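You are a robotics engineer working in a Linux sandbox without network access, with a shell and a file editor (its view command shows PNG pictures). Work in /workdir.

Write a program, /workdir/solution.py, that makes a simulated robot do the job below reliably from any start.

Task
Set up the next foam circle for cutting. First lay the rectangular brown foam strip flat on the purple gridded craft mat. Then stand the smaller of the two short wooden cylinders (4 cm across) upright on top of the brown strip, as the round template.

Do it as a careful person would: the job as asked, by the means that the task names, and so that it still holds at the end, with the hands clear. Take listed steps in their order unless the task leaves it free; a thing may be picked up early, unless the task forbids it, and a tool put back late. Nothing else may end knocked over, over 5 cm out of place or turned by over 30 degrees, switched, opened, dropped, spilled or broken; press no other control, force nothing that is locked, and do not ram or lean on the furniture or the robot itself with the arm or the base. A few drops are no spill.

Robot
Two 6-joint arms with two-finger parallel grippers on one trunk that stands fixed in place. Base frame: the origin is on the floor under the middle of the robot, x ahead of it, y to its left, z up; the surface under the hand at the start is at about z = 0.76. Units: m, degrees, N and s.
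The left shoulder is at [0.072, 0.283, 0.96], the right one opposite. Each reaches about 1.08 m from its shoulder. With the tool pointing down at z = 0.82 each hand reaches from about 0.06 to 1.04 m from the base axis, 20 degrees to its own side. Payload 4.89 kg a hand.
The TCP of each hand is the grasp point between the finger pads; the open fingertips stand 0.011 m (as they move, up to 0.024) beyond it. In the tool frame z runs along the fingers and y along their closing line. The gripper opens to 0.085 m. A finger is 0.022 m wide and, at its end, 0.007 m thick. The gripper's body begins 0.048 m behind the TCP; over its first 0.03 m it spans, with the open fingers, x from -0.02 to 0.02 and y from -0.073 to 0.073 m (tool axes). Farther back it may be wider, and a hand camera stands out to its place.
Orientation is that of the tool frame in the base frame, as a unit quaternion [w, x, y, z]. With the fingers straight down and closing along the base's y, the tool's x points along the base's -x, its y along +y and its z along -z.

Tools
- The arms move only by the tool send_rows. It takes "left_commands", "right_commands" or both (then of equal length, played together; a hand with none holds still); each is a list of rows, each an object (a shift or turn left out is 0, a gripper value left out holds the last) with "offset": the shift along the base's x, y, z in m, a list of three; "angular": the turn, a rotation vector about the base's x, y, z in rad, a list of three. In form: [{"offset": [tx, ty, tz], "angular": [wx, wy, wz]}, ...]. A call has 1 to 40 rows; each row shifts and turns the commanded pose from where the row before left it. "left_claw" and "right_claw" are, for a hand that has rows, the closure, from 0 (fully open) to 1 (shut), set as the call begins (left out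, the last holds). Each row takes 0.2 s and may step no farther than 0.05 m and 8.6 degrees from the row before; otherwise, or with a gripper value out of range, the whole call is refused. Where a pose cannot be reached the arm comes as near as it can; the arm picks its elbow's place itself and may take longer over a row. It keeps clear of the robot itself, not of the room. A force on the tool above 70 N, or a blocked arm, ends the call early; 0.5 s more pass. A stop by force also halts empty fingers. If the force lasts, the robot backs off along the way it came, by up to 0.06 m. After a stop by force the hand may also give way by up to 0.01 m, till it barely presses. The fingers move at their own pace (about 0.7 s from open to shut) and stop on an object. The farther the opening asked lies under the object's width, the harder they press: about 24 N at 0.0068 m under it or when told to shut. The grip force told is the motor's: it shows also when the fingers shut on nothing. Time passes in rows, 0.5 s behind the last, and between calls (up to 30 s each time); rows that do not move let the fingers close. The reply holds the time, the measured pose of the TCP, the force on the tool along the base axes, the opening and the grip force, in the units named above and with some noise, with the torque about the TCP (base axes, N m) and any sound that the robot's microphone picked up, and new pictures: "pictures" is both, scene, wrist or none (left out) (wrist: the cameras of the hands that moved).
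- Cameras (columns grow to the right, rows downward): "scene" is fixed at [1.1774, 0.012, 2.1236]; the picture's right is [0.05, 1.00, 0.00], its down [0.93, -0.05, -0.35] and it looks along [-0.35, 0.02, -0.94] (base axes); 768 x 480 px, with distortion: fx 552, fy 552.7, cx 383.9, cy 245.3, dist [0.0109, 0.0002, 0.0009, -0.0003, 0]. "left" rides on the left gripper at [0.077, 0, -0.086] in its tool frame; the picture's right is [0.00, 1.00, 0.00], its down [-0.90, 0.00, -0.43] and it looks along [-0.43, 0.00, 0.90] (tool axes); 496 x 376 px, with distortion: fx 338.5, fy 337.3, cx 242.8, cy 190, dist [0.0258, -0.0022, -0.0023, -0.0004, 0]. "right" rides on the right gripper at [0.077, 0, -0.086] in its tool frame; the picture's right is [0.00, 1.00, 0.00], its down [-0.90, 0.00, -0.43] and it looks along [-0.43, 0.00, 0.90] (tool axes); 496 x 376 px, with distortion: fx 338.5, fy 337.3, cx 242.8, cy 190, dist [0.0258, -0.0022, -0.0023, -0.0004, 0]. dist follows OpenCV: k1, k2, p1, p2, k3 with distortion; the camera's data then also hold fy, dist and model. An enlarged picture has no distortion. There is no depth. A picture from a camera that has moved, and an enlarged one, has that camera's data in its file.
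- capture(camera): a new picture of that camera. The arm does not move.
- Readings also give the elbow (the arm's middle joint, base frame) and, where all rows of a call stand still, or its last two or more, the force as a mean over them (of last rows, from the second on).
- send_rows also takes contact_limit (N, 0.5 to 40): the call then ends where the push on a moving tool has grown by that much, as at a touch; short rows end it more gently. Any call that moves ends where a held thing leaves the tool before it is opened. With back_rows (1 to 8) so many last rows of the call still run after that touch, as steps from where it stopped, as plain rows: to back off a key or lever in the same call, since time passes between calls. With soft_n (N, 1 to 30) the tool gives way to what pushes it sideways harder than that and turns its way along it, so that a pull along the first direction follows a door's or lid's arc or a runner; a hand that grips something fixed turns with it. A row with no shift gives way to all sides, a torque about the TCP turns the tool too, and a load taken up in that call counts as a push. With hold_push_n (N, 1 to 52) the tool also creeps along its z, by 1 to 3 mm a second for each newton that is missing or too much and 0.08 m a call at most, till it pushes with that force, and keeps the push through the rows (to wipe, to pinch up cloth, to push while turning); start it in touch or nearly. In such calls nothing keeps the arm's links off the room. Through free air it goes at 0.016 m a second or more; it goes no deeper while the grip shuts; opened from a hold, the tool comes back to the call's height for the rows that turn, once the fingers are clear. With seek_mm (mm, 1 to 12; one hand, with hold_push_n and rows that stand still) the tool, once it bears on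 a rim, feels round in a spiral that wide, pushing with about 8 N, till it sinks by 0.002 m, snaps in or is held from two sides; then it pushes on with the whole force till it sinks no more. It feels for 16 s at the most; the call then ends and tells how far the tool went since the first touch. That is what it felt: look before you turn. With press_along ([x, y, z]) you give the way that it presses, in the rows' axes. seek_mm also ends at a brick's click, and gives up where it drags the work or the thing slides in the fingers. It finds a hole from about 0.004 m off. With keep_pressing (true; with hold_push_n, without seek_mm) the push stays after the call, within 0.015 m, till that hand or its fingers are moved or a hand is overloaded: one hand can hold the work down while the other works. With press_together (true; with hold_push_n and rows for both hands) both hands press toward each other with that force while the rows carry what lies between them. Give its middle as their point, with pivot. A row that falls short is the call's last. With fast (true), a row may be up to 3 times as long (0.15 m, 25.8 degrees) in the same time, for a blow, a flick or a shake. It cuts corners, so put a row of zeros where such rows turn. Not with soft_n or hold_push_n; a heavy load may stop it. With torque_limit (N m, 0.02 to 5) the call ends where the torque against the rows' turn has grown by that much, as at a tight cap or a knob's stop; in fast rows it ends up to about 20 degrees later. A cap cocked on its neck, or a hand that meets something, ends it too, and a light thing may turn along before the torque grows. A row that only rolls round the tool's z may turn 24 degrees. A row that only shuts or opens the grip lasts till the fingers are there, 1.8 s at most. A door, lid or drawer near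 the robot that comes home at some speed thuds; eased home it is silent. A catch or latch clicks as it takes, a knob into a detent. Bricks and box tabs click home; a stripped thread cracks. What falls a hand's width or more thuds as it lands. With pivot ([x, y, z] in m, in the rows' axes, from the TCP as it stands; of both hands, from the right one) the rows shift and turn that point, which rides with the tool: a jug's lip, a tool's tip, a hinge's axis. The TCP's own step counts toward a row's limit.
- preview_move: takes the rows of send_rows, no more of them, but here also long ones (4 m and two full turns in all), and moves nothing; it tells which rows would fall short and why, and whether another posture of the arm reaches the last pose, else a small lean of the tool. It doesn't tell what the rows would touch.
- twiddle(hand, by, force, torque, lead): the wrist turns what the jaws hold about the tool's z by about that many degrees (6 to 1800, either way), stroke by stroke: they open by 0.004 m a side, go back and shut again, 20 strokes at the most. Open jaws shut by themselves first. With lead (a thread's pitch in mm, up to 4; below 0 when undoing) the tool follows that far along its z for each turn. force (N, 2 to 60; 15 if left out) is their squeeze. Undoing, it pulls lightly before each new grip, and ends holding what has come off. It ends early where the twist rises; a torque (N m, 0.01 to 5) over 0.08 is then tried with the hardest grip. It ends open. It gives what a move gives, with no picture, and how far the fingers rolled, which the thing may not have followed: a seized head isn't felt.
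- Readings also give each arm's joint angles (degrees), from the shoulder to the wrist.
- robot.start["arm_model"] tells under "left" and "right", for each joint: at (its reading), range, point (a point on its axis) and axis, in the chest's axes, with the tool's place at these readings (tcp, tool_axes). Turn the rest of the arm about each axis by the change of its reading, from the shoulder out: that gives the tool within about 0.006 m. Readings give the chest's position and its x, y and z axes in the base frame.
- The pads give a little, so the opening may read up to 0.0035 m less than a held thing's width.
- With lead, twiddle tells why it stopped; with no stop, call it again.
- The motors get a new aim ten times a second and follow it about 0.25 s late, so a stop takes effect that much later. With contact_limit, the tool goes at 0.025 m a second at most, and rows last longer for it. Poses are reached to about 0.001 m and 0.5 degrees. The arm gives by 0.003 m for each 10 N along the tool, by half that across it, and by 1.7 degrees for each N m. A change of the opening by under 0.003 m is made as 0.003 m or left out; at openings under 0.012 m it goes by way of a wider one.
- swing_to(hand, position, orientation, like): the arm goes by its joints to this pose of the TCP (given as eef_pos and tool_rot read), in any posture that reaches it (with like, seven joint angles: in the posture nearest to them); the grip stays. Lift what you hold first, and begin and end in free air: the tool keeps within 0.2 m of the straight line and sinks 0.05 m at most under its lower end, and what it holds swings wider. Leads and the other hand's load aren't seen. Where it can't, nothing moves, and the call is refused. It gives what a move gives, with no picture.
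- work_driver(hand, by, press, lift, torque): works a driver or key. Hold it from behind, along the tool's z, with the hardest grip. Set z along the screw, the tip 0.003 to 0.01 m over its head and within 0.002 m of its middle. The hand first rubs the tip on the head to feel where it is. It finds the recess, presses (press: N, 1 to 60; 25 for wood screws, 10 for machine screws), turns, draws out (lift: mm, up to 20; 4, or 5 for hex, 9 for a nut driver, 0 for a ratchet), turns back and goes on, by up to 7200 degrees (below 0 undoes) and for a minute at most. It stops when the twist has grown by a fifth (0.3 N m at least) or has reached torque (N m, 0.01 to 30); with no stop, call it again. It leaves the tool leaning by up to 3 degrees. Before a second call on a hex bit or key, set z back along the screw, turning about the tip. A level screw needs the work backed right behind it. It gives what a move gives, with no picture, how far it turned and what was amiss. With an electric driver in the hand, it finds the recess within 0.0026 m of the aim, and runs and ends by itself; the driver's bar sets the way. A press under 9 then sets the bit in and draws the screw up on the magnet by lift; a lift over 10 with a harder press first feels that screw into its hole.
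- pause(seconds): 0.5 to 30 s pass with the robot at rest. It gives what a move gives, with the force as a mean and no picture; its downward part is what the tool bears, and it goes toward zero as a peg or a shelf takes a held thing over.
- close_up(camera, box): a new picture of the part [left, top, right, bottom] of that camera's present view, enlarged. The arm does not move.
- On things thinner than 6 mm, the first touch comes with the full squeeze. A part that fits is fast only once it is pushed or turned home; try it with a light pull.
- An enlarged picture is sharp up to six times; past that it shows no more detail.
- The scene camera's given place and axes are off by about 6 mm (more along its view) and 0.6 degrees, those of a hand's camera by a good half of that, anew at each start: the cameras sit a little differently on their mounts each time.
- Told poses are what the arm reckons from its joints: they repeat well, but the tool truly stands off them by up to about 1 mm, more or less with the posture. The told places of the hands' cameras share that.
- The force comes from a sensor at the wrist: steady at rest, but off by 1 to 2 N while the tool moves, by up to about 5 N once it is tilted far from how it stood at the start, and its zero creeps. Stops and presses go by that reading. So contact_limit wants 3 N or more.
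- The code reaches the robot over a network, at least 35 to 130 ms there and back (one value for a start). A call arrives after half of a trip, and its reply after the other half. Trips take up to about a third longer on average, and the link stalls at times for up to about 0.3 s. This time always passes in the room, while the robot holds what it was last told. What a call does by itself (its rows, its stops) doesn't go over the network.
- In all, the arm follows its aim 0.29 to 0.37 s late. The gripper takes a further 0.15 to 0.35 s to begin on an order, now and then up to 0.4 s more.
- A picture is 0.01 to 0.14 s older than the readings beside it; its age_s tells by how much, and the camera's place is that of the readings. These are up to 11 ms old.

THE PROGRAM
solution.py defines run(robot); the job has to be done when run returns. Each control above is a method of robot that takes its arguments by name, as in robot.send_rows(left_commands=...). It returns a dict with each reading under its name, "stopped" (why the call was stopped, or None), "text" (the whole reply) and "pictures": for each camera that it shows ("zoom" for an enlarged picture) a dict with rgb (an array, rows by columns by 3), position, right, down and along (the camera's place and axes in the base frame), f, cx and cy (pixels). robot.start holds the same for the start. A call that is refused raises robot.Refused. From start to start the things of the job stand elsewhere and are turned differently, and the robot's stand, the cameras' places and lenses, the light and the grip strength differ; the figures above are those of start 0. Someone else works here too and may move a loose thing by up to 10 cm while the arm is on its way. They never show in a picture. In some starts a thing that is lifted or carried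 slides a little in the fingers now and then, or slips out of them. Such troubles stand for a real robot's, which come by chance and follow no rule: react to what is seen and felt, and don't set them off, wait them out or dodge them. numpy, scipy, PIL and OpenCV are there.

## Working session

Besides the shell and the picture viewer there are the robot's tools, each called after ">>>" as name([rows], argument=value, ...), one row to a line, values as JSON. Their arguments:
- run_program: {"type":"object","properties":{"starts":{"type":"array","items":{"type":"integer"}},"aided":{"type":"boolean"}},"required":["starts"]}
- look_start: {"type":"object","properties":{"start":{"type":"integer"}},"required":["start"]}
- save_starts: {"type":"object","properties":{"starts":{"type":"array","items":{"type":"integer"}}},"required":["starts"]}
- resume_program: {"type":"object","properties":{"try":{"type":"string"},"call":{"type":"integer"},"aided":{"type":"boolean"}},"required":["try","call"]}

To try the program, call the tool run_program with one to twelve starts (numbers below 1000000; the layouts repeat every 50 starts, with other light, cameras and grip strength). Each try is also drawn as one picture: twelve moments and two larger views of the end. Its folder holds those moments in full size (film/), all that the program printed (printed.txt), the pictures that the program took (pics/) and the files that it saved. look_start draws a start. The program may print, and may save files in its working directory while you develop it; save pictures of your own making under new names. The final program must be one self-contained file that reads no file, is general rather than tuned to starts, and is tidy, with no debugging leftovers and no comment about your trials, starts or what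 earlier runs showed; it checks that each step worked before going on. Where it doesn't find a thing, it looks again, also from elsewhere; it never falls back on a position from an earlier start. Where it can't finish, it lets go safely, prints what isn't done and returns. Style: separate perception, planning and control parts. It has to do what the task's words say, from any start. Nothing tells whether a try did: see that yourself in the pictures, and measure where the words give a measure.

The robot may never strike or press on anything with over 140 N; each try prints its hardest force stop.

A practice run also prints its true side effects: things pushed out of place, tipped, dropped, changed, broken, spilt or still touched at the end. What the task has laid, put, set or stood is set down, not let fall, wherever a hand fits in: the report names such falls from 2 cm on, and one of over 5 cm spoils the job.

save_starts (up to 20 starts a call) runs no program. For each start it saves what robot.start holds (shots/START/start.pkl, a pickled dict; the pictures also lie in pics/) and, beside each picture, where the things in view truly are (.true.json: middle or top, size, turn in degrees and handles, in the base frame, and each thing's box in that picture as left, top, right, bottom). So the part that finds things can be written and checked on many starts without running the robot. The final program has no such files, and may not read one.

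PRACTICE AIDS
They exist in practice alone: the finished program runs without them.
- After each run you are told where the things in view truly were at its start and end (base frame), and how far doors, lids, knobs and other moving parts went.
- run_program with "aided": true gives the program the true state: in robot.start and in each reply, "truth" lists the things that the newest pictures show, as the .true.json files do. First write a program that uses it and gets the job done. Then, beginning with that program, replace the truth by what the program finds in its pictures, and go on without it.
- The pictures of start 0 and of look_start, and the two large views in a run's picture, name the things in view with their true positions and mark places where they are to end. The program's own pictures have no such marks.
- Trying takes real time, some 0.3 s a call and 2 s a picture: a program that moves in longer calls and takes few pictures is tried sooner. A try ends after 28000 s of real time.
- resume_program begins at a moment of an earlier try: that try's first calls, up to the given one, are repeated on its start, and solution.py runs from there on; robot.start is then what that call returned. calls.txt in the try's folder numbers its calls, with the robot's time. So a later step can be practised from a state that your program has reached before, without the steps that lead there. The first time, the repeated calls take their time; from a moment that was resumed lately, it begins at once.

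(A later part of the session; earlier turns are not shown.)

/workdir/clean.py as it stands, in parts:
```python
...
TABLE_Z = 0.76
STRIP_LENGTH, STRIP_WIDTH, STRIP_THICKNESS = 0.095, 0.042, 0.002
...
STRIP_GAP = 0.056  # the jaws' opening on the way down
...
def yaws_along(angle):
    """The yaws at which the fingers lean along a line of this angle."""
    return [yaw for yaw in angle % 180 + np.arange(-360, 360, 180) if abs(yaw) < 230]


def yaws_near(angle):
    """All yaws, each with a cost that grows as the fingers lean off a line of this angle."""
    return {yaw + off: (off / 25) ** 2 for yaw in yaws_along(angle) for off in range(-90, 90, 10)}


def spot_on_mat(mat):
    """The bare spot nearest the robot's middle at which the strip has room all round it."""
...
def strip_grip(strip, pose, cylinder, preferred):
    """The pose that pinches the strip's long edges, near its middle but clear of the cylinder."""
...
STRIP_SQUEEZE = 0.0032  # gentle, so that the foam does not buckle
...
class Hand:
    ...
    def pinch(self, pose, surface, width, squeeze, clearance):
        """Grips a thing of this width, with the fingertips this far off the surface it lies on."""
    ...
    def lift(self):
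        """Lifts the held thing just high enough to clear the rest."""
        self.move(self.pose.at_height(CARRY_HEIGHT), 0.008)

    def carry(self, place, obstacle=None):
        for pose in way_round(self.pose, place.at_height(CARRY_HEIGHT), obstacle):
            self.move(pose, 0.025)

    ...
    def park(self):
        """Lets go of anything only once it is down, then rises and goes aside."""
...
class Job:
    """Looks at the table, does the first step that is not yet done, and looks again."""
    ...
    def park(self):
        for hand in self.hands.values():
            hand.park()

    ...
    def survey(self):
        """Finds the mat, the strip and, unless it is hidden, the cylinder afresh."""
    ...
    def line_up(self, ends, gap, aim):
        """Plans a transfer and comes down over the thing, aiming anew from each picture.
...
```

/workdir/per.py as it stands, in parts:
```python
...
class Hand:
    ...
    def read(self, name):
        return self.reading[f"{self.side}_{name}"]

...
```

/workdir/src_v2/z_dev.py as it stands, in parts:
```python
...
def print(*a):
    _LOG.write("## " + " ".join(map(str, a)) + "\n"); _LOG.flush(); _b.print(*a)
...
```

>>> run_program(starts=[10,15,16,17,19,21,22,23,24,25], aided=true)

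```text
start 10: the program ran to its end; ended at 123 s after 78 calls; force stops 0; side effects: none; picture: runs/012_start10/film.png
truly, at the start (base frame, m): foam strip middle [0.561, -0.062, 0.761], turned -147.0 degrees; gridded craft mat middle [0.934, 0.008, 0.765], turned -89.0 degrees; small wooden cake tier middle [0.391, 0.292, 0.77], turned -119.0 degrees; green foam scrap middle [0.71, 0.247, 0.765], turned -90.0 degrees; foam strip middle [0.679, -0.335, 0.761], turned -91.0 degrees; pink foam scrap middle [0.733, 0.23, 0.765], turned -90.0 degrees; foam disc middle [0.787, -0.32, 0.765], turned -90.0 degrees; foam strip middle [0.675, -0.39, 0.761], turned -87.0 degrees; doll plate middle [0.787, -0.32, 0.765], turned -90.0 degrees; foam cookie middle [0.765, -0.395, 0.761], turned -90.0 degrees; pencil middle [0.814, 0.396, 0.763], turned -1.0 degrees; right mouse button middle [0.826, 0.282, 0.776], turned to -0.0 degrees (shut 0.0, open 1.0); scroll wheel middle [0.823, 0.27, 0.777], turned to 0.0 degrees (shut 0.0, open 360.0); foam cookie middle [0.79, -0.43, 0.761], turned -90.0 degrees; foam disc middle [0.875, -0.32, 0.765], turned -90.0 degrees; doll plate middle [0.875, -0.32, 0.765], turned -90.0 degrees
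truly, at the end (base frame, m): foam strip middle [0.863, -0.051, 0.767], turned -100.0 degrees; gridded craft mat middle [0.934, 0.008, 0.765], turned -89.0 degrees; small wooden cake tier middle [0.862, -0.051, 0.778], turned 115.0 degrees; punch lever middle [0.717, -0.565, 0.847], turned to -0.0 degrees (shut 0.0, open 20.0); punch ram middle [0.69, -0.565, 0.816], slid to 0.0 (shut 0.0, open 0.022); punch catch drawer middle [0.671, -0.565, 0.769], slid to 0.0 (shut 0.0, open 0.062); circle punch middle [0.705, -0.565, 0.8], turned -90.0 degrees; glue dish middle [0.67, -0.695, 0.771], turned -90.0 degrees; index card middle [0.665, 0.71, 0.761], turned -86.0 degrees; foam strip middle [0.675, -0.39, 0.761], turned -87.0 degrees; large wooden cake tier middle [0.785, -0.485, 0.77], turned -90.0 degrees; foam strip middle [0.679, -0.335, 0.761], turned -91.0 degrees; rubber stamp middle [0.68, 0.85, 0.799], turned -80.0 degrees; foam cookie middle [0.765, -0.395, 0.761], turned -90.0 degrees
truly, parts that move: right mouse button turns from 0 (shut) to 1 (open) degrees: -0 at the start, -0 to -0 on the way, -0 at the end; scroll wheel turns from 0 (shut) to 360 (open) degrees: 0 at the start, 0 to 0 on the way, 0 at the end; punch lever turns from 0 (shut) to 20 (open) degrees: -0 at the start, -0 to -0 on the way, -0 at the end; punch catch drawer slides from 0 (shut) to 62 (open) mm: 0 at the start, 0 to 0 on the way, 0 at the end; left mouse button turns from 0 (shut) to 1 (open) degrees: -0 at the start, -0 to -0 on the way, -0 at the end; punch ram slides from 0 (shut) to 22 (open) mm: 0 at the start, 0 to 0 on the way, 0 at the end
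Setback: the thing slipped out of the fingers.
Setback: the thing slipped out of the fingers.
The cylinder stands 0.5 mm along and -0.0 mm across from the strip's middle.
Done: the cylinder stands on the strip, on the mat.

start 15: the program ran to its end; ended at 79 s after 47 calls; force stops 0; side effects: none; picture: runs/012_start15/film.png
truly, at the start (base frame, m): foam strip middle [0.588, -0.029, 0.761], turned 129.0 degrees; gridded craft mat middle [0.933, -0.091, 0.765], turned -89.0 degrees; small wooden cake tier middle [0.571, 0.084, 0.77], turned -117.0 degrees; green foam scrap middle [0.71, 0.147, 0.765], turned -90.0 degrees; pink foam scrap middle [0.733, 0.13, 0.765], turned -90.0 degrees; scroll wheel middle [0.823, 0.17, 0.777], turned to 0.0 degrees (shut 0.0, open 360.0); right mouse button middle [0.826, 0.183, 0.776], turned to -0.0 degrees (shut 0.0, open 1.0); left mouse button middle [0.829, 0.158, 0.776], turned to -0.0 degrees (shut 0.0, open 1.0); pencil middle [0.813, 0.296, 0.763], turned -1.0 degrees; computer mouse middle [0.853, 0.174, 0.776], turned -83.0 degrees; foam strip middle [0.679, -0.435, 0.761], turned -91.0 degrees; floss bobbin middle [0.871, 0.323, 0.763], turned -30.0 degrees; foam strip middle [0.675, -0.49, 0.761], turned -87.0 degrees
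truly, at the end (base frame, m): foam strip middle [0.873, -0.014, 0.767], turned 100.0 degrees; gridded craft mat middle [0.933, -0.092, 0.765], turned -89.0 degrees; small wooden cake tier middle [0.873, -0.014, 0.778], turned -113.0 degrees; punch lever middle [0.717, -0.665, 0.847], turned to -0.0 degrees (shut 0.0, open 20.0); punch ram middle [0.69, -0.665, 0.816], slid to 0.0 (shut 0.0, open 0.022); punch catch drawer middle [0.671, -0.665, 0.769], slid to 0.0 (shut 0.0, open 0.062); foam strip middle [0.675, -0.49, 0.761], turned -87.0 degrees; circle punch middle [0.705, -0.665, 0.8], turned -90.0 degrees; foam strip middle [0.679, -0.435, 0.761], turned -91.0 degrees; glue dish middle [0.67, -0.795, 0.771], turned -90.0 degrees; large wooden cake tier middle [0.785, -0.585, 0.77], turned -90.0 degrees; foam cookie middle [0.765, -0.495, 0.761], turned -90.0 degrees; foam cookie middle [0.79, -0.53, 0.761], turned -90.0 degrees; foam disc middle [0.787, -0.42, 0.765], turned -90.0 degrees
truly, parts that move: scroll wheel turns from 0 (shut) to 360 (open) degrees: 0 at the start, 0 to 0 on the way, 0 at the end; right mouse button turns from 0 (shut) to 1 (open) degrees: -0 at the start, -0 to -0 on the way, -0 at the end; left mouse button turns from 0 (shut) to 1 (open) degrees: -0 at the start, -0 to -0 on the way, -0 at the end; punch lever turns from 0 (shut) to 20 (open) degrees: -0 at the start, -0 to -0 on the way, -0 at the end; punch ram slides from 0 (shut) to 22 (open) mm: 0 at the start, 0 to 0 on the way, 0 at the end; punch catch drawer slides from 0 (shut) to 62 (open) mm: 0 at the start, 0 to 0 on the way, 0 at the end
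The cylinder stands -0.2 mm along and 0.5 mm across from the strip's middle.
Done: the cylinder stands on the strip, on the mat.

start 16: the program ran to its end; ended at 81 s after 48 calls; force stops 0; side effects: none; picture: runs/012_start16/film.png
truly, at the start (base frame, m): foam strip middle [0.6, 0.109, 0.761], turned -131.0 degrees; gridded craft mat middle [0.983, -0.042, 0.765], turned -89.0 degrees; small wooden cake tier middle [0.486, 0.226, 0.77], turned 80.0 degrees; foam strip middle [0.729, -0.385, 0.761], turned -91.0 degrees; foam disc middle [0.837, -0.37, 0.765], turned -90.0 degrees; doll plate middle [0.837, -0.37, 0.765], turned -90.0 degrees; foam strip middle [0.725, -0.44, 0.761], turned -87.0 degrees; index card middle [0.715, 0.66, 0.761], turned -86.0 degrees; pencil middle [0.864, 0.346, 0.763], turned -1.0 degrees; green foam scrap middle [0.76, 0.197, 0.765], turned -90.0 degrees; foam cookie middle [0.815, -0.445, 0.761], turned -90.0 degrees; pink foam scrap middle [0.783, 0.18, 0.765], turned -90.0 degrees; foam disc middle [0.925, -0.37, 0.765], turned -90.0 degrees; doll plate middle [0.925, -0.37, 0.765], turned -90.0 degrees; floss bobbin middle [0.921, 0.373, 0.763], turned -30.0 degrees; right mouse button middle [0.876, 0.232, 0.776], turned to -0.0 degrees (shut 0.0, open 1.0)
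truly, at the end (base frame, m): foam strip middle [0.936, 0.011, 0.767], turned 100.0 degrees; gridded craft mat middle [0.984, -0.042, 0.765], turned -89.0 degrees; small wooden cake tier middle [0.935, 0.011, 0.778], turned 10.0 degrees; punch ram middle [0.74, -0.615, 0.816], slid to 0.0 (shut 0.0, open 0.022); punch lever middle [0.767, -0.615, 0.847], turned to -0.0 degrees (shut 0.0, open 20.0); punch catch drawer middle [0.721, -0.615, 0.769], slid to 0.0 (shut 0.0, open 0.062); index card middle [0.715, 0.66, 0.761], turned -86.0 degrees; circle punch middle [0.755, -0.615, 0.8], turned -90.0 degrees; foam strip middle [0.725, -0.44, 0.761], turned -87.0 degrees; glue dish middle [0.72, -0.745, 0.771], turned -90.0 degrees; rubber stamp middle [0.73, 0.8, 0.799], turned -80.0 degrees; foam strip middle [0.729, -0.385, 0.761], turned -91.0 degrees
truly, parts that move: right mouse button turns from 0 (shut) to 1 (open) degrees: -0 at the start, -0 to -0 on the way, -0 at the end; punch lever turns from 0 (shut) to 20 (open) degrees: -0 at the start, -0 to -0 on the way, -0 at the end; punch ram slides from 0 (shut) to 22 (open) mm: 0 at the start, 0 to 0 on the way, 0 at the end; punch catch drawer slides from 0 (shut) to 62 (open) mm: 0 at the start, 0 to 0 on the way, 0 at the end; left mouse button turns from 0 (shut) to 1 (open) degrees: -0 at the start, -0 to -0 on the way, -0 at the end
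The cylinder stands -0.7 mm along and 0.2 mm across from the strip's middle.
Done: the cylinder stands on the strip, on the mat.

start 17: the program ran to its end; ended at 79 s after 47 calls; force stops 0; side effects: none; picture: runs/012_start17/film.png
truly, at the start (base frame, m): foam strip middle [0.583, -0.198, 0.761], turned 53.0 degrees; gridded craft mat middle [0.983, -0.041, 0.765], turned -89.0 degrees; small wooden cake tier middle [0.627, 0.086, 0.77], turned 126.0 degrees; foam strip middle [0.729, -0.385, 0.761], turned -91.0 degrees; foam strip middle [0.725, -0.44, 0.761], turned -87.0 degrees; green foam scrap middle [0.76, 0.197, 0.765], turned -90.0 degrees; pink foam scrap middle [0.783, 0.18, 0.765], turned -90.0 degrees; foam cookie middle [0.815, -0.445, 0.761], turned -90.0 degrees; punch lever middle [0.767, -0.615, 0.847], turned to -0.0 degrees (shut 0.0, open 20.0); foam disc middle [0.837, -0.37, 0.765], turned -90.0 degrees; doll plate middle [0.837, -0.37, 0.765], turned -90.0 degrees; punch ram middle [0.74, -0.615, 0.816], slid to 0.0 (shut 0.0, open 0.022); scroll wheel middle [0.873, 0.22, 0.777], turned to 0.0 degrees (shut 0.0, open 360.0); right mouse button middle [0.876, 0.233, 0.776], turned to -0.0 degrees (shut 0.0, open 1.0); pencil middle [0.863, 0.346, 0.763], turned -1.0 degrees; left mouse button middle [0.879, 0.208, 0.776], turned to -0.0 degrees (shut 0.0, open 1.0)
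truly, at the end (base frame, m): foam strip middle [0.921, 0.011, 0.767], turned 79.0 degrees; gridded craft mat middle [0.984, -0.041, 0.765], turned -89.0 degrees; small wooden cake tier middle [0.922, 0.011, 0.778], turned 121.0 degrees; punch ram middle [0.74, -0.615, 0.816], slid to 0.0 (shut 0.0, open 0.022); punch lever middle [0.767, -0.615, 0.847], turned to -0.0 degrees (shut 0.0, open 20.0); punch catch drawer middle [0.721, -0.615, 0.769], slid to 0.0 (shut 0.0, open 0.062); circle punch middle [0.755, -0.615, 0.8], turned -90.0 degrees; foam strip middle [0.725, -0.44, 0.761], turned -87.0 degrees; glue dish middle [0.72, -0.745, 0.771], turned -90.0 degrees; foam strip middle [0.729, -0.385, 0.761], turned -91.0 degrees
truly, parts that move: punch lever turns from 0 (shut) to 20 (open) degrees: -0 at the start, -0 to -0 on the way, -0 at the end; punch ram slides from 0 (shut) to 22 (open) mm: 0 at the start, 0 to 0 on the way, 0 at the end; scroll wheel turns from 0 (shut) to 360 (open) degrees: 0 at the start, 0 to 0 on the way, 0 at the end; right mouse button turns from 0 (shut) to 1 (open) degrees: -0 at the start, -0 to -0 on the way, -0 at the end; left mouse button turns from 0 (shut) to 1 (open) degrees: -0 at the start, -0 to -0 on the way, -0 at the end; punch catch drawer slides from 0 (shut) to 62 (open) mm: 0 at the start, 0 to 0 on the way, 0 at the end
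The cylinder stands -0.2 mm along and -0.4 mm across from the strip's middle.
Done: the cylinder stands on the strip, on the mat.

start 19: the program ran to its end; ended at 75 s after 46 calls; force stops 0; side effects: none; picture: runs/012_start19/film.png
truly, at the start (base frame, m): foam strip middle [0.441, -0.267, 0.761], turned -27.0 degrees; gridded craft mat middle [0.983, 0.009, 0.765], turned -89.0 degrees; small wooden cake tier middle [0.529, 0.038, 0.77], turned -75.0 degrees; foam strip middle [0.729, -0.335, 0.761], turned -91.0 degrees; foam strip middle [0.725, -0.39, 0.761], turned -87.0 degrees; green foam scrap middle [0.76, 0.247, 0.765], turned -90.0 degrees; pink foam scrap middle [0.783, 0.23, 0.765], turned -90.0 degrees; punch lever middle [0.767, -0.565, 0.847], turned to -0.0 degrees (shut 0.0, open 20.0); punch ram middle [0.74, -0.565, 0.816], slid to 0.0 (shut 0.0, open 0.022); foam cookie middle [0.815, -0.395, 0.761], turned -90.0 degrees; foam disc middle [0.837, -0.32, 0.765], turned -90.0 degrees; doll plate middle [0.837, -0.32, 0.765], turned -90.0 degrees; punch catch drawer middle [0.721, -0.565, 0.769], slid to 0.0 (shut 0.0, open 0.062); circle punch middle [0.755, -0.565, 0.8], turned -90.0 degrees; foam cookie middle [0.84, -0.43, 0.761], turned -90.0 degrees; large wooden cake tier middle [0.835, -0.485, 0.77], turned -90.0 degrees
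truly, at the end (base frame, m): foam strip middle [0.92, 0.056, 0.767], turned 79.0 degrees; gridded craft mat middle [0.984, 0.009, 0.765], turned -89.0 degrees; small wooden cake tier middle [0.92, 0.057, 0.778], turned -81.0 degrees; punch ram middle [0.74, -0.565, 0.816], slid to 0.0 (shut 0.0, open 0.022); punch lever middle [0.767, -0.565, 0.847], turned to -0.0 degrees (shut 0.0, open 20.0); punch catch drawer middle [0.721, -0.565, 0.769], slid to 0.0 (shut 0.0, open 0.062); glue dish middle [0.72, -0.695, 0.771], turned -90.0 degrees; circle punch middle [0.755, -0.565, 0.8], turned -90.0 degrees; index card middle [0.715, 0.71, 0.761], turned -86.0 degrees; foam strip middle [0.725, -0.39, 0.761], turned -87.0 degrees
truly, parts that move: punch lever turns from 0 (shut) to 20 (open) degrees: -0 at the start, -0 to -0 on the way, -0 at the end; punch ram slides from 0 (shut) to 22 (open) mm: 0 at the start, 0 to 0 on the way, 0 at the end; punch catch drawer slides from 0 (shut) to 62 (open) mm: 0 at the start, 0 to 0 on the way, 0 at the end; left mouse button turns from 0 (shut) to 1 (open) degrees: -0 at the start, -0 to -0 on the way, -0 at the end; scroll wheel turns from 0 (shut) to 360 (open) degrees: 0 at the start, 0 to 0 on the way, 0 at the end; right mouse button turns from 0 (shut) to 1 (open) degrees: -0 at the start, -0 to -0 on the way, -0 at the end
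The cylinder stands -0.1 mm along and -0.3 mm across from the strip's middle.
Done: the cylinder stands on the strip, on the mat.

start 21: the program ran to its end; ended at 85 s after 56 calls; force stops 0; side effects: none; picture: runs/012_start21/film.png
truly, at the start (base frame, m): foam strip middle [0.419, -0.112, 0.761], turned -103.0 degrees; gridded craft mat middle [0.983, -0.041, 0.765], turned -89.0 degrees; small wooden cake tier middle [0.605, -0.145, 0.77], turned -126.0 degrees; green foam scrap middle [0.76, 0.197, 0.765], turned -90.0 degrees; pink foam scrap middle [0.783, 0.18, 0.765], turned -90.0 degrees; scroll wheel middle [0.873, 0.22, 0.777], turned to 0.0 degrees (shut 0.0, open 360.0); right mouse button middle [0.876, 0.233, 0.776], turned to -0.0 degrees (shut 0.0, open 1.0); left mouse button middle [0.879, 0.208, 0.776], turned to -0.0 degrees (shut 0.0, open 1.0); computer mouse middle [0.903, 0.224, 0.776], turned -83.0 degrees; pencil middle [0.863, 0.346, 0.763], turned -1.0 degrees; foam strip middle [0.729, -0.385, 0.761], turned -91.0 degrees; foam strip middle [0.725, -0.44, 0.761], turned -87.0 degrees; desk pad calendar middle [0.954, 0.016, 0.762], turned -90.0 degrees; punch ram middle [0.74, -0.615, 0.816], slid to 0.0 (shut 0.0, open 0.022); punch lever middle [0.767, -0.615, 0.847], turned to -0.0 degrees (shut 0.0, open 20.0); foam cookie middle [0.815, -0.445, 0.761], turned -90.0 degrees
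truly, at the end (base frame, m): foam strip middle [0.923, 0.017, 0.767], turned -100.0 degrees; gridded craft mat middle [0.984, -0.041, 0.765], turned -89.0 degrees; small wooden cake tier middle [0.924, 0.018, 0.778], turned -106.0 degrees; punch ram middle [0.74, -0.615, 0.816], slid to 0.0 (shut 0.0, open 0.022); punch lever middle [0.767, -0.615, 0.847], turned to -0.0 degrees (shut 0.0, open 20.0); punch catch drawer middle [0.721, -0.615, 0.769], slid to 0.0 (shut 0.0, open 0.062); index card middle [0.715, 0.66, 0.761], turned -86.0 degrees; circle punch middle [0.755, -0.615, 0.8], turned -90.0 degrees; foam strip middle [0.725, -0.44, 0.761], turned -87.0 degrees; glue dish middle [0.72, -0.745, 0.771], turned -90.0 degrees; foam strip middle [0.729, -0.385, 0.761], turned -91.0 degrees
truly, parts that move: scroll wheel turns from 0 (shut) to 360 (open) degrees: 0 at the start, 0 to 0 on the way, 0 at the end; right mouse button turns from 0 (shut) to 1 (open) degrees: -0 at the start, -0 to -0 on the way, -0 at the end; left mouse button turns from 0 (shut) to 1 (open) degrees: -0 at the start, -0 to -0 on the way, -0 at the end; punch ram slides from 0 (shut) to 22 (open) mm: 0 at the start, 0 to 0 on the way, 0 at the end; punch lever turns from 0 (shut) to 20 (open) degrees: -0 at the start, -0 to -0 on the way, -0 at the end; punch catch drawer slides from 0 (shut) to 62 (open) mm: 0 at the start, 0 to 0 on the way, 0 at the end
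The cylinder stands -0.9 mm along and -0.5 mm across from the strip's middle.
Done: the cylinder stands on the strip, on the mat.

start 22: the program ran to its end; ended at 132 s after 79 calls; force stops 0; side effects: none; picture: runs/012_start22/film.png
truly, at the start (base frame, m): foam strip middle [0.475, -0.166, 0.761], turned 49.0 degrees; gridded craft mat middle [0.983, -0.042, 0.765], turned -89.0 degrees; small wooden cake tier middle [0.556, 0.033, 0.77], turned -118.0 degrees; foam strip middle [0.729, -0.385, 0.761], turned -91.0 degrees; foam strip middle [0.725, -0.44, 0.761], turned -87.0 degrees; foam disc middle [0.837, -0.37, 0.765], turned -90.0 degrees; doll plate middle [0.837, -0.37, 0.765], turned -90.0 degrees; foam cookie middle [0.815, -0.445, 0.761], turned -90.0 degrees; foam cookie middle [0.84, -0.48, 0.761], turned -90.0 degrees; punch lever middle [0.767, -0.615, 0.847], turned to -0.0 degrees (shut 0.0, open 20.0); foam disc middle [0.925, -0.37, 0.765], turned -90.0 degrees; doll plate middle [0.925, -0.37, 0.765], turned -90.0 degrees; large wooden cake tier middle [0.835, -0.535, 0.77], turned -90.0 degrees; punch ram middle [0.74, -0.615, 0.816], slid to 0.0 (shut 0.0, open 0.022); circle punch middle [0.755, -0.615, 0.8], turned -90.0 degrees; punch catch drawer middle [0.721, -0.615, 0.769], slid to 0.0 (shut 0.0, open 0.062)
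truly, at the end (base frame, m): foam strip middle [0.95, 0.054, 0.767], turned 90.0 degrees; gridded craft mat middle [0.984, -0.042, 0.765], turned -89.0 degrees; small wooden cake tier middle [0.949, 0.054, 0.778], turned -112.0 degrees; punch ram middle [0.74, -0.615, 0.816], slid to 0.0 (shut 0.0, open 0.022); punch lever middle [0.767, -0.615, 0.847], turned to -0.0 degrees (shut 0.0, open 20.0); punch catch drawer middle [0.721, -0.615, 0.769], slid to 0.0 (shut 0.0, open 0.062); index card middle [0.715, 0.66, 0.761], turned -86.0 degrees; circle punch middle [0.755, -0.615, 0.8], turned -90.0 degrees; foam strip middle [0.725, -0.44, 0.761], turned -87.0 degrees; glue dish middle [0.72, -0.745, 0.771], turned -90.0 degrees; rubber stamp middle [0.73, 0.8, 0.799], turned -80.0 degrees; foam strip middle [0.729, -0.385, 0.761], turned -91.0 degrees
truly, parts that move: punch lever turns from 0 (shut) to 20 (open) degrees: -0 at the start, -0 to -0 on the way, -0 at the end; punch ram slides from 0 (shut) to 22 (open) mm: 0 at the start, 0 to 0 on the way, 0 at the end; punch catch drawer slides from 0 (shut) to 62 (open) mm: 0 at the start, 0 to 0 on the way, 0 at the end; left mouse button turns from 0 (shut) to 1 (open) degrees: -0 at the start, -0 to -0 on the way, -0 at the end; scroll wheel turns from 0 (shut) to 360 (open) degrees: 0 at the start, 0 to 0 on the way, 0 at the end; right mouse button turns from 0 (shut) to 1 (open) degrees: -0 at the start, -0 to -0 on the way, -0 at the end
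Setback: the thing slipped out of the fingers.
Setback: the thing slipped out of the fingers.
The cylinder stands 0.3 mm along and 0.4 mm across from the strip's middle.
Done: the cylinder stands on the strip, on the mat.

start 23: the program ran to its end; ended at 77 s after 51 calls; force stops 0; side effects: none; picture: runs/012_start23/film.png
truly, at the start (base frame, m): foam strip middle [0.598, -0.168, 0.761], turned 100.0 degrees; gridded craft mat middle [0.933, -0.041, 0.765], turned -89.0 degrees; small wooden cake tier middle [0.508, -0.086, 0.77], turned -136.0 degrees; foam strip middle [0.679, -0.385, 0.761], turned -91.0 degrees; green foam scrap middle [0.71, 0.197, 0.765], turned -90.0 degrees; foam strip middle [0.675, -0.44, 0.761], turned -87.0 degrees; pink foam scrap middle [0.733, 0.18, 0.765], turned -90.0 degrees; foam disc middle [0.787, -0.37, 0.765], turned -90.0 degrees; doll plate middle [0.787, -0.37, 0.765], turned -90.0 degrees; foam cookie middle [0.765, -0.445, 0.761], turned -90.0 degrees; scroll wheel middle [0.823, 0.22, 0.777], turned to 0.0 degrees (shut 0.0, open 360.0); left mouse button middle [0.829, 0.208, 0.776], turned to -0.0 degrees (shut 0.0, open 1.0); right mouse button middle [0.826, 0.233, 0.776], turned to -0.0 degrees (shut 0.0, open 1.0); punch ram middle [0.69, -0.615, 0.816], slid to 0.0 (shut 0.0, open 0.022); punch lever middle [0.717, -0.615, 0.847], turned to -0.0 degrees (shut 0.0, open 20.0); foam cookie middle [0.79, -0.48, 0.761], turned -90.0 degrees
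truly, at the end (base frame, m): foam strip middle [0.867, 0.001, 0.767], turned -100.0 degrees; gridded craft mat middle [0.934, -0.041, 0.765], turned -89.0 degrees; small wooden cake tier middle [0.867, 0.001, 0.778], turned -115.0 degrees; punch lever middle [0.717, -0.615, 0.847], turned to -0.0 degrees (shut 0.0, open 20.0); punch ram middle [0.69, -0.615, 0.816], slid to 0.0 (shut 0.0, open 0.022); punch catch drawer middle [0.671, -0.615, 0.769], slid to 0.0 (shut 0.0, open 0.062); index card middle [0.665, 0.66, 0.761], turned -86.0 degrees; circle punch middle [0.705, -0.615, 0.8], turned -90.0 degrees; foam strip middle [0.675, -0.44, 0.761], turned -87.0 degrees; glue dish middle [0.67, -0.745, 0.771], turned -90.0 degrees; rubber stamp middle [0.68, 0.8, 0.799], turned -80.0 degrees; foam strip middle [0.679, -0.385, 0.761], turned -91.0 degrees; large wooden cake tier middle [0.785, -0.535, 0.77], turned -90.0 degrees; foam cookie middle [0.765, -0.445, 0.761], turned -90.0 degrees; foam cookie middle [0.79, -0.48, 0.761], turned -90.0 degrees
truly, parts that move: scroll wheel turns from 0 (shut) to 360 (open) degrees: 0 at the start, 0 to 0 on the way, 0 at the end; left mouse button turns from 0 (shut) to 1 (open) degrees: -0 at the start, -0 to -0 on the way, -0 at the end; right mouse button turns from 0 (shut) to 1 (open) degrees: -0 at the start, -0 to -0 on the way, -0 at the end; punch ram slides from 0 (shut) to 22 (open) mm: 0 at the start, 0 to 0 on the way, 0 at the end; punch lever turns from 0 (shut) to 20 (open) degrees: -0 at the start, -0 to -0 on the way, -0 at the end; punch catch drawer slides from 0 (shut) to 62 (open) mm: 0 at the start, 0 to 0 on the way, 0 at the end
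The cylinder stands -0.2 mm along and -0.6 mm across from the strip's middle.
Done: the cylinder stands on the strip, on the mat.

start 24: the program ran to its end; ended at 79 s after 48 calls; force stops 0; side effects: none; picture: runs/012_start24/film.png
truly, at the start (base frame, m): foam strip middle [0.635, -0.169, 0.761], turned 79.0 degrees; gridded craft mat middle [0.983, -0.042, 0.765], turned -89.0 degrees; small wooden cake tier middle [0.504, 0.128, 0.77], turned -21.0 degrees; foam strip middle [0.729, -0.385, 0.761], turned -91.0 degrees; foam strip middle [0.725, -0.44, 0.761], turned -87.0 degrees; green foam scrap middle [0.76, 0.197, 0.765], turned -90.0 degrees; foam disc middle [0.837, -0.37, 0.765], turned -90.0 degrees; doll plate middle [0.837, -0.37, 0.765], turned -90.0 degrees; pink foam scrap middle [0.783, 0.18, 0.765], turned -90.0 degrees; foam cookie middle [0.815, -0.445, 0.761], turned -90.0 degrees; foam cookie middle [0.84, -0.48, 0.761], turned -90.0 degrees; punch lever middle [0.767, -0.615, 0.847], turned to -0.0 degrees (shut 0.0, open 20.0); punch ram middle [0.74, -0.615, 0.816], slid to 0.0 (shut 0.0, open 0.022); foam disc middle [0.925, -0.37, 0.765], turned -90.0 degrees; doll plate middle [0.925, -0.37, 0.765], turned -90.0 degrees; large wooden cake tier middle [0.835, -0.535, 0.77], turned -90.0 degrees
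truly, at the end (base frame, m): foam strip middle [0.912, 0.006, 0.767], turned 80.0 degrees; gridded craft mat middle [0.984, -0.042, 0.765], turned -89.0 degrees; small wooden cake tier middle [0.911, 0.006, 0.778], turned -22.0 degrees; punch ram middle [0.74, -0.615, 0.816], slid to 0.0 (shut 0.0, open 0.022); punch lever middle [0.767, -0.615, 0.847], turned to -0.0 degrees (shut 0.0, open 20.0); punch catch drawer middle [0.721, -0.615, 0.769], slid to 0.0 (shut 0.0, open 0.062); index card middle [0.715, 0.66, 0.761], turned -86.0 degrees; circle punch middle [0.755, -0.615, 0.8], turned -90.0 degrees; foam strip middle [0.725, -0.44, 0.761], turned -87.0 degrees; glue dish middle [0.72, -0.745, 0.771], turned -90.0 degrees; rubber stamp middle [0.73, 0.8, 0.799], turned -80.0 degrees; foam strip middle [0.729, -0.385, 0.761], turned -91.0 degrees
truly, parts that move: punch lever turns from 0 (shut) to 20 (open) degrees: -0 at the start, -0 to -0 on the way, -0 at the end; punch ram slides from 0 (shut) to 22 (open) mm: 0 at the start, 0 to 0 on the way, 0 at the end; punch catch drawer slides from 0 (shut) to 62 (open) mm: 0 at the start, 0 to 0 on the way, 0 at the end; left mouse button turns from 0 (shut) to 1 (open) degrees: -0 at the start, -0 to -0 on the way, -0 at the end; scroll wheel turns from 0 (shut) to 360 (open) degrees: 0 at the start, 0 to 0 on the way, 0 at the end; right mouse button turns from 0 (shut) to 1 (open) degrees: -0 at the start, -0 to -0 on the way, -0 at the end
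The cylinder stands 0.7 mm along and -0.1 mm across from the strip's middle.
Done: the cylinder stands on the strip, on the mat.

start 25: the program ran to its end; ended at 105 s after 62 calls; force stops 0; side effects: none; picture: runs/012_start25/film.png
truly, at the start (base frame, m): foam strip middle [0.512, -0.32, 0.761], turned -44.0 degrees; gridded craft mat middle [0.933, -0.092, 0.765], turned -89.0 degrees; small wooden cake tier middle [0.488, 0.016, 0.77], turned 105.0 degrees; green foam scrap middle [0.71, 0.147, 0.765], turned -90.0 degrees; pink foam scrap middle [0.733, 0.13, 0.765], turned -90.0 degrees; foam strip middle [0.679, -0.435, 0.761], turned -91.0 degrees; foam disc middle [0.787, -0.42, 0.765], turned -90.0 degrees; doll plate middle [0.787, -0.42, 0.765], turned -90.0 degrees; foam strip middle [0.675, -0.49, 0.761], turned -87.0 degrees; foam cookie middle [0.765, -0.495, 0.761], turned -90.0 degrees; foam cookie middle [0.79, -0.53, 0.761], turned -90.0 degrees; foam disc middle [0.875, -0.42, 0.765], turned -90.0 degrees; doll plate middle [0.875, -0.42, 0.765], turned -90.0 degrees; large wooden cake tier middle [0.785, -0.585, 0.77], turned -90.0 degrees; scroll wheel middle [0.823, 0.17, 0.777], turned to 0.0 degrees (shut 0.0, open 360.0); left mouse button middle [0.829, 0.158, 0.776], turned to -0.0 degrees (shut 0.0, open 1.0)
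truly, at the end (base frame, m): foam strip middle [0.887, -0.002, 0.767], turned 80.0 degrees; gridded craft mat middle [0.933, -0.092, 0.765], turned -89.0 degrees; small wooden cake tier middle [0.886, -0.002, 0.778], turned 101.0 degrees; punch lever middle [0.717, -0.665, 0.847], turned to -0.0 degrees (shut 0.0, open 20.0); punch ram middle [0.69, -0.665, 0.816], slid to 0.0 (shut 0.0, open 0.022); index card middle [0.665, 0.61, 0.761], turned -86.0 degrees; punch catch drawer middle [0.671, -0.665, 0.769], slid to 0.0 (shut 0.0, open 0.062); foam strip middle [0.675, -0.49, 0.761], turned -87.0 degrees; circle punch middle [0.705, -0.665, 0.8], turned -90.0 degrees; foam strip middle [0.679, -0.435, 0.761], turned -91.0 degrees; glue dish middle [0.67, -0.795, 0.771], turned -90.0 degrees; large wooden cake tier middle [0.785, -0.585, 0.77], turned -90.0 degrees; foam cookie middle [0.765, -0.495, 0.761], turned -90.0 degrees; foam cookie middle [0.79, -0.53, 0.761], turned -90.0 degrees; foam disc middle [0.787, -0.42, 0.765], turned -90.0 degrees
truly, parts that move: scroll wheel turns from 0 (shut) to 360 (open) degrees: 0 at the start, 0 to 0 on the way, 0 at the end; left mouse button turns from 0 (shut) to 1 (open) degrees: -0 at the start, -0 to -0 on the way, -0 at the end; right mouse button turns from 0 (shut) to 1 (open) degrees: -0 at the start, -0 to -0 on the way, -0 at the end; punch lever turns from 0 (shut) to 20 (open) degrees: -0 at the start, -0 to -0 on the way, -0 at the end; punch ram slides from 0 (shut) to 22 (open) mm: 0 at the start, 0 to 0 on the way, 0 at the end; punch catch drawer slides from 0 (shut) to 62 (open) mm: 0 at the start, 0 to 0 on the way, 0 at the end
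Setback: the thing slipped out of the fingers.
The cylinder stands 0.3 mm along and -0.1 mm across from the strip's middle.
Done: the cylinder stands on the strip, on the mat.
```

```bash
cd /workdir && for s in 10 22 25; do echo == $s; grep -B4 -A4 "## Setback" runs/012_start$s/log.txt | cut -c1-190 | sed 's/J\[[^]]*\]//'; done
```

```text
== 10
12 send right t=17.2 n=1 [0.5588, -0.0568, 0.7847] F[-0.7, 0.3, 0.2] op=0.0564 g=0.0  
13 send right t=19.1 n=3 [0.5589, -0.0569, 0.7849] F[-0.3, 0.4, 0.9] op=0.042 g=9.4  
14 send right t=20.7 n=5 [0.5584, -0.0575, 0.8194] F[-1.0, 0.7, 0.5] op=0.042 g=9.7  
15 send right t=22.1 n=14 [0.658, -0.0157, 0.8197] F[-0.5, 0.2, 0.4] op=0.0388 g=0.1  stopped in row 5 (right hand): the held thing left the tool; the comma
## Setback: the thing slipped out of the fingers.
16 send right t=23.8 n=3 [0.6577, -0.0158, 0.8198] F[-0.3, 0.5, 0.4] op=0.0608 g=0.1  
17 send right t=25.3 n=4 [0.6573, -0.016, 0.9246] F[-0.1, 0.4, 0.1] op=0.0608 g=0.0  
18 send right t=29.7 n=19 [0.4899, -0.5798, 1.0624] F[-0.1, 0.9, -0.7] op=0.0608 g=0.1  
19 capt scene t=None [('foam ', [0.612, -0.039, 0.761], -141.0, 0), ('small', [0.391, 0.292, 0.77], -119.0, 0)]
--
28 send right t=42.4 n=1 [0.6102, -0.0341, 0.7847] F[-0.4, 0.7, 0.2] op=0.0568 g=0.0  
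29 send right t=44.3 n=3 [0.6101, -0.0342, 0.7851] F[-1.0, 0.2, 0.1] op=0.042 g=9.2  
30 send right t=45.9 n=5 [0.6099, -0.0344, 0.8195] F[-0.6, 0.1, 0.4] op=0.042 g=9.3  
31 send right t=48.7 n=11 [0.864, 0.0621, 0.8196] F[0.0, 0.4, 0.1] op=0.0388 g=0.1  stopped in row 11 (right hand): the held thing left the tool; the comm
## Setback: the thing slipped out of the fingers.
32 send right t=50.4 n=3 [0.8641, 0.0622, 0.8193] F[-0.1, 1.6, -0.3] op=0.0608 g=0.0  
33 send right t=51.8 n=4 [0.8637, 0.0621, 0.924] F[0.6, 0.6, -0.7] op=0.0608 g=0.1  
34 send right t=57.4 n=24 [0.4895, -0.58, 1.0633] F[0.1, 0.4, -0.5] op=0.0608 g=0.1  
35 capt scene t=None [('foam ', [0.825, 0.042, 0.767], -100.0, 0), ('small', [0.391, 0.292, 0.77], -119.0, 0)]
== 22
12 send right t=18.6 n=1 [0.4714, -0.1612, 0.7846] F[-0.4, 0.3, 0.6] op=0.0563 g=0.1  
13 send right t=20.7 n=3 [0.4714, -0.1611, 0.7848] F[-0.7, 0.4, 0.7] op=0.042 g=12.3  
14 send right t=22.4 n=5 [0.4714, -0.1612, 0.8199] F[-0.6, -0.7, -0.6] op=0.042 g=12.1  
15 send right t=25.5 n=20 [0.7055, -0.0648, 0.8192] F[-0.5, -0.3, 0.2] op=0.0395 g=0.0  stopped in row 11 (right hand): the held thing left the tool; the comm
## Setback: the thing slipped out of the fingers.
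16 send right t=27.0 n=3 [0.7055, -0.0649, 0.819] F[-0.6, 0.0, 0.2] op=0.0608 g=0.1  
17 send right t=28.4 n=4 [0.7056, -0.0652, 0.9241] F[-1.0, 0.3, -0.5] op=0.0608 g=0.1  
18 send right t=33.5 n=22 [0.4898, -0.5799, 1.0623] F[-0.1, 0.0, -0.1] op=0.0608 g=0.1  
19 capt scene t=None [('foam ', [0.675, -0.08, 0.761], 62.0, 0), ('small', [0.556, 0.033, 0.77], -118.0, 0)]
--
28 send right t=47.0 n=1 [0.6695, -0.0759, 0.7846] F[-0.3, 0.1, -0.1] op=0.0557 g=0.0  
29 send right t=48.7 n=3 [0.6695, -0.0759, 0.7847] F[-0.4, 0.3, 0.2] op=0.042 g=12.3  
30 send right t=50.4 n=5 [0.6696, -0.0759, 0.8194] F[-0.7, 0.3, -0.2] op=0.042 g=11.6  
31 send right t=53.3 n=12 [0.866, -0.001, 0.8195] F[-0.6, 0.0, -0.3] op=0.0395 g=0.0  stopped in row 10 (right hand): the held thing left the tool; the comm
## Setback: the thing slipped out of the fingers.
32 send right t=54.7 n=3 [0.8659, -0.001, 0.8194] F[-0.7, 0.2, 0.0] op=0.0596 g=0.0  
33 send right t=56.2 n=4 [0.866, -0.001, 0.9243] F[-0.8, 0.4, -0.7] op=0.0596 g=0.1  
34 send right t=61.5 n=23 [0.4898, -0.5802, 1.0625] F[0.0, -0.2, 0.1] op=0.0596 g=0.0  
35 capt scene t=None [('foam ', [0.833, -0.021, 0.766], 72.0, 3), ('small', [0.556, 0.033, 0.77], -118.0, 0)]
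== 25
12 send right t=17.3 n=1 [0.514, -0.3189, 0.7854] F[-0.7, 0.3, -0.9] op=0.0564 g=0.0  
13 send right t=19.3 n=3 [0.514, -0.3189, 0.7855] F[-0.7, 0.2, -1.3] op=0.042 g=6.2  
14 send right t=21.1 n=5 [0.5142, -0.3188, 0.8194] F[-0.8, 0.0, -1.6] op=0.042 g=6.1  
15 send right t=25.3 n=20 [0.8349, -0.0434, 0.8201] F[0.1, -1.3, 0.8] op=0.0388 g=0.0  stopped in row 18 (right hand): the held thing left the tool; the comm
## Setback: the thing slipped out of the fingers.
16 send right t=27.3 n=3 [0.8349, -0.0437, 0.8203] F[0.4, -1.2, 0.5] op=0.0608 g=0.0  
17 send right t=28.9 n=4 [0.8348, -0.0438, 0.9242] F[0.3, -1.1, -0.3] op=0.0608 g=0.0  
18 send right t=33.8 n=21 [0.4897, -0.5799, 1.0622] F[0.4, 0.2, -0.1] op=0.0608 g=0.1  
19 capt scene t=None [('foam ', [0.793, -0.081, 0.766], 47.0, 1), ('small', [0.488, 0.016, 0.77], 105.0, 0)]
```

View /workdir/runs/012_start22/film.png

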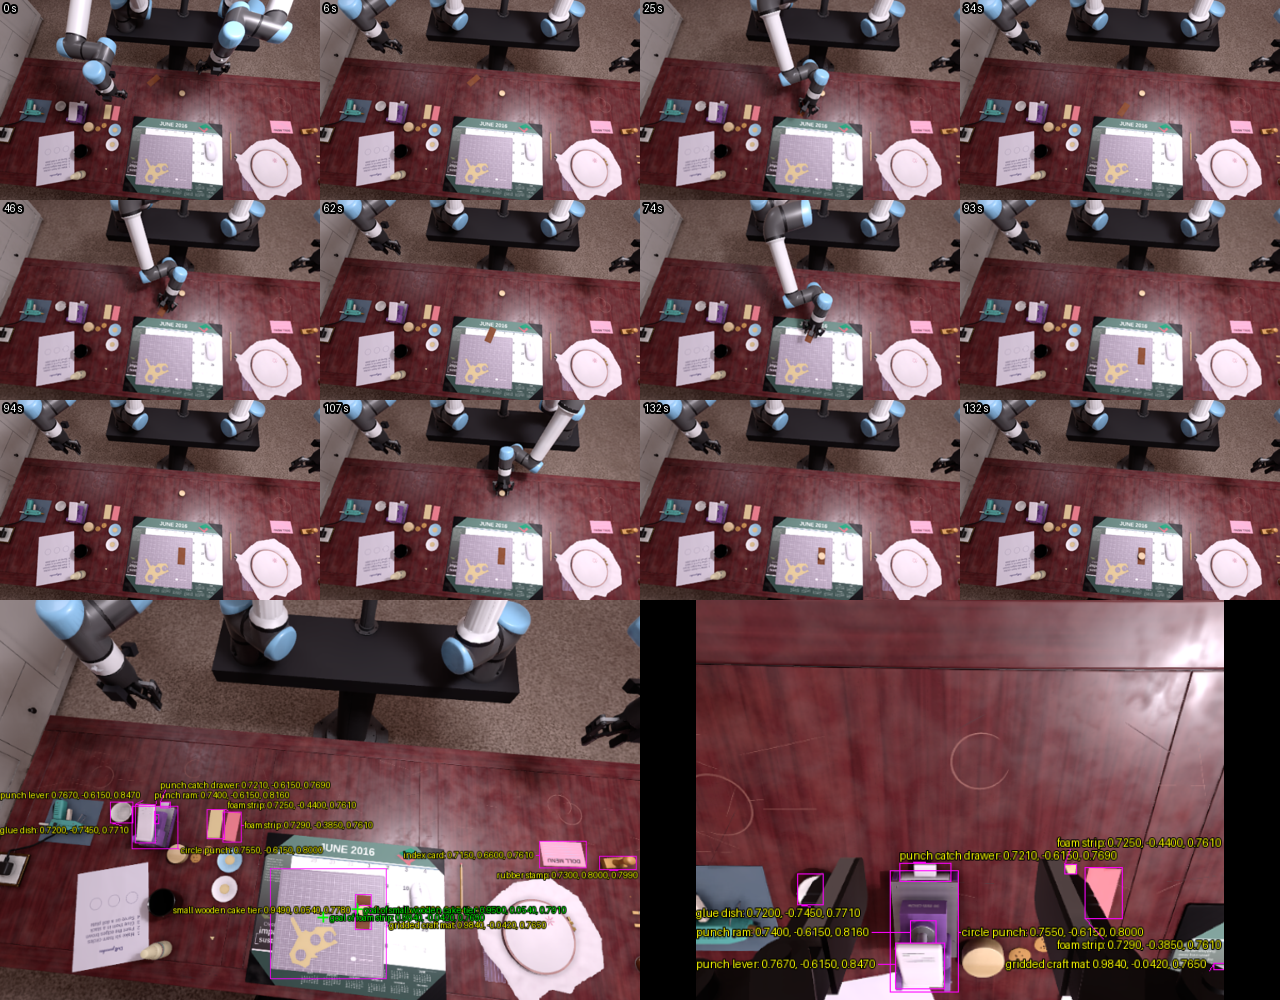

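```bash
cd /workdir && cat > slips.py <<'E'
import glob,re,sys
tot={'strip':[0,0],'cyl':[0,0]}
for d in sorted(glob.glob('runs/0*_start*')):
    n=int(d[5:8])
    if n<int(sys.argv[1]): continue
    try: L=open(d+'/log.txt').read().splitlines()
    except: continue
    ev=[];held=None
    for l in L:
        m=re.search(r't=([\d.]+) n=(\d+) \[([^\]]*)\].*op=([\d.]+) g=([\d.]+)',l)
        if not m: continue
        t,nn,pos,op,g=float(m[1]),int(m[2]),eval(m[3]),float(m[4]),float(m[5])
        if held is None and g>2 and op<0.046:
            held=('strip' if g<16.5 and op>0.0405 else 'cyl',t,g,op); tot[held[0]][0]+=1; gs=[g]
        elif held and g<1:
            slip='left the tool' in l or op<0.0405
            if slip: tot[held[0]][1]+=1
            ev.append(f"{held[0]}(g{held[2]:.0f}>{gs[-1]:.0f},op{held[3]*1000:.1f}){' SLIP@%.1f'%(t-held[1]) if slip else ''}"); held=None
        elif held: gs.append(g)
    print(d[5:],' '.join(ev))
print(tot)
E
python slips.py 8
```

```text
008_start0 strip(g10>10,op42.0) SLIP@4.4 strip(g9>9,op42.0) cyl(g18>18,op39.1)
008_start5 strip(g7>7,op42.0) cyl(g18>18,op39.2)
009_start1 strip(g8>8,op42.1) cyl(g22>21,op39.2)
009_start14 strip(g10>11,op42.0) cyl(g22>22,op39.2)
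009_start2 strip(g7>8,op42.0) cyl(g19>19,op38.9)
009_start20 strip(g14>12,op42.1) cyl(g22>22,op38.9)
009_start3 strip(g15>15,op42.1) cyl(g24>23,op39.1) cyl(g24>24,op39.1)
009_start4 strip(g13>13,op42.0) cyl(g26>26,op39.2)
009_start6 strip(g10>10,op42.0) SLIP@3.0 strip(g12>13,op42.0) SLIP@5.0 strip(g13>13,op42.0) cyl(g22>22,op39.2) SLIP@4.6 cyl(g22>22,op38.9)
009_start7 strip(g15>16,op42.0) cyl(g24>24,op39.2)
009_start8 strip(g12>12,op42.0) cyl(g23>24,op39.1)
009_start9 strip(g10>10,op42.0) cyl(g17>21,op38.4)
010_start10 strip(g9>9,op42.0)
010_start11 strip(g10>10,op42.0) cyl(g18>18,op39.2)
010_start12 strip(g7>6,op42.2) SLIP@4.3 strip(g7>7,op42.2) SLIP@4.6 strip(g7>3,op42.2) cyl(g18>17,op39.1)
010_start13 strip(g10>10,op42.0) cyl(g20>18,op38.8)
010_start18 strip(g13>13,op42.0) cyl(g19>19,op39.1)
010_start21 strip(g11>10,op42.0) SLIP@4.3 strip(g11>11,op42.0) SLIP@4.9 strip(g10>10,op42.0) cyl(g21>21,op39.2)
010_start27 strip(g6>6,op41.9) cyl(g19>19,op39.2)
010_start30 strip(g13>13,op42.0) cyl(g20>20,op38.8)
010_start37 strip(g9>9,op42.0) SLIP@3.5 strip(g9>9,op42.0) cyl(g21>20,op39.3)
010_start39 strip(g12>13,op42.0) cyl(g20>20,op38.9)
012_start10 strip(g9>10,op42.0) SLIP@3.0 strip(g9>9,op42.0) SLIP@4.4 strip(g10>9,op42.0) cyl(g18>16,op39.1)
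012_start15 strip(g15>16,op42.1) cyl(g23>24,op38.7)
012_start16 strip(g8>9,op42.0) cyl(g18>18,op39.3)
012_start17 strip(g8>8,op42.1) cyl(g19>19,op38.6)
012_start19 strip(g13>13,op42.2) cyl(g24>24,op39.2)
012_start21 strip(g10>10,op42.0) cyl(g22>21,op39.2)
012_start22 strip(g12>12,op42.0) SLIP@4.8 strip(g12>12,op42.0) SLIP@4.6 strip(g10>10,op42.0) cyl(g24>24,op39.2)
012_start23 strip(g13>13,op42.1) cyl(g22>22,op39.2)
012_start24 cyl(g20>21,op42.0) cyl(g37>26,op39.3)
012_start25 strip(g6>6,op42.0) SLIP@6.0 strip(g6>6,op42.0) cyl(g20>20,op39.2)
{'strip': [44, 13], 'cyl': [34, 1]}
```

```bash
cd /workdir && cat > exp_carry.py <<'E'

def _run(robot):
    job = Job(robot)
    job.survey()
    spot = spot_on_mat(job.mat)
    ends = job.strip.centre, yaws_along(job.strip.angle), spot, yaws_near(0)
    hand, pick, place = job.line_up(ends, STRIP_GAP, job.aim_at_strip)
    pick = strip_grip(job.strip, pick, job.cylinder, 0)
    hand.pinch(pick, TABLE_Z, STRIP_WIDTH, STRIP_SQUEEZE, 0.0)
    hand.lift()
    done = 0
    try:
        for i in range(6):
            hand.carry(place, job.cylinder); done += 1
            hand.carry(pick, job.cylinder); done += 1
    except Setback as e:
        print(e)
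    print("carries without a slip:", done, "grip", hand.read("grip_force"))
    job.park()
E
cat clean.py src/z_dev.py exp_carry.py > solution.py
```

```text
(no output)
```

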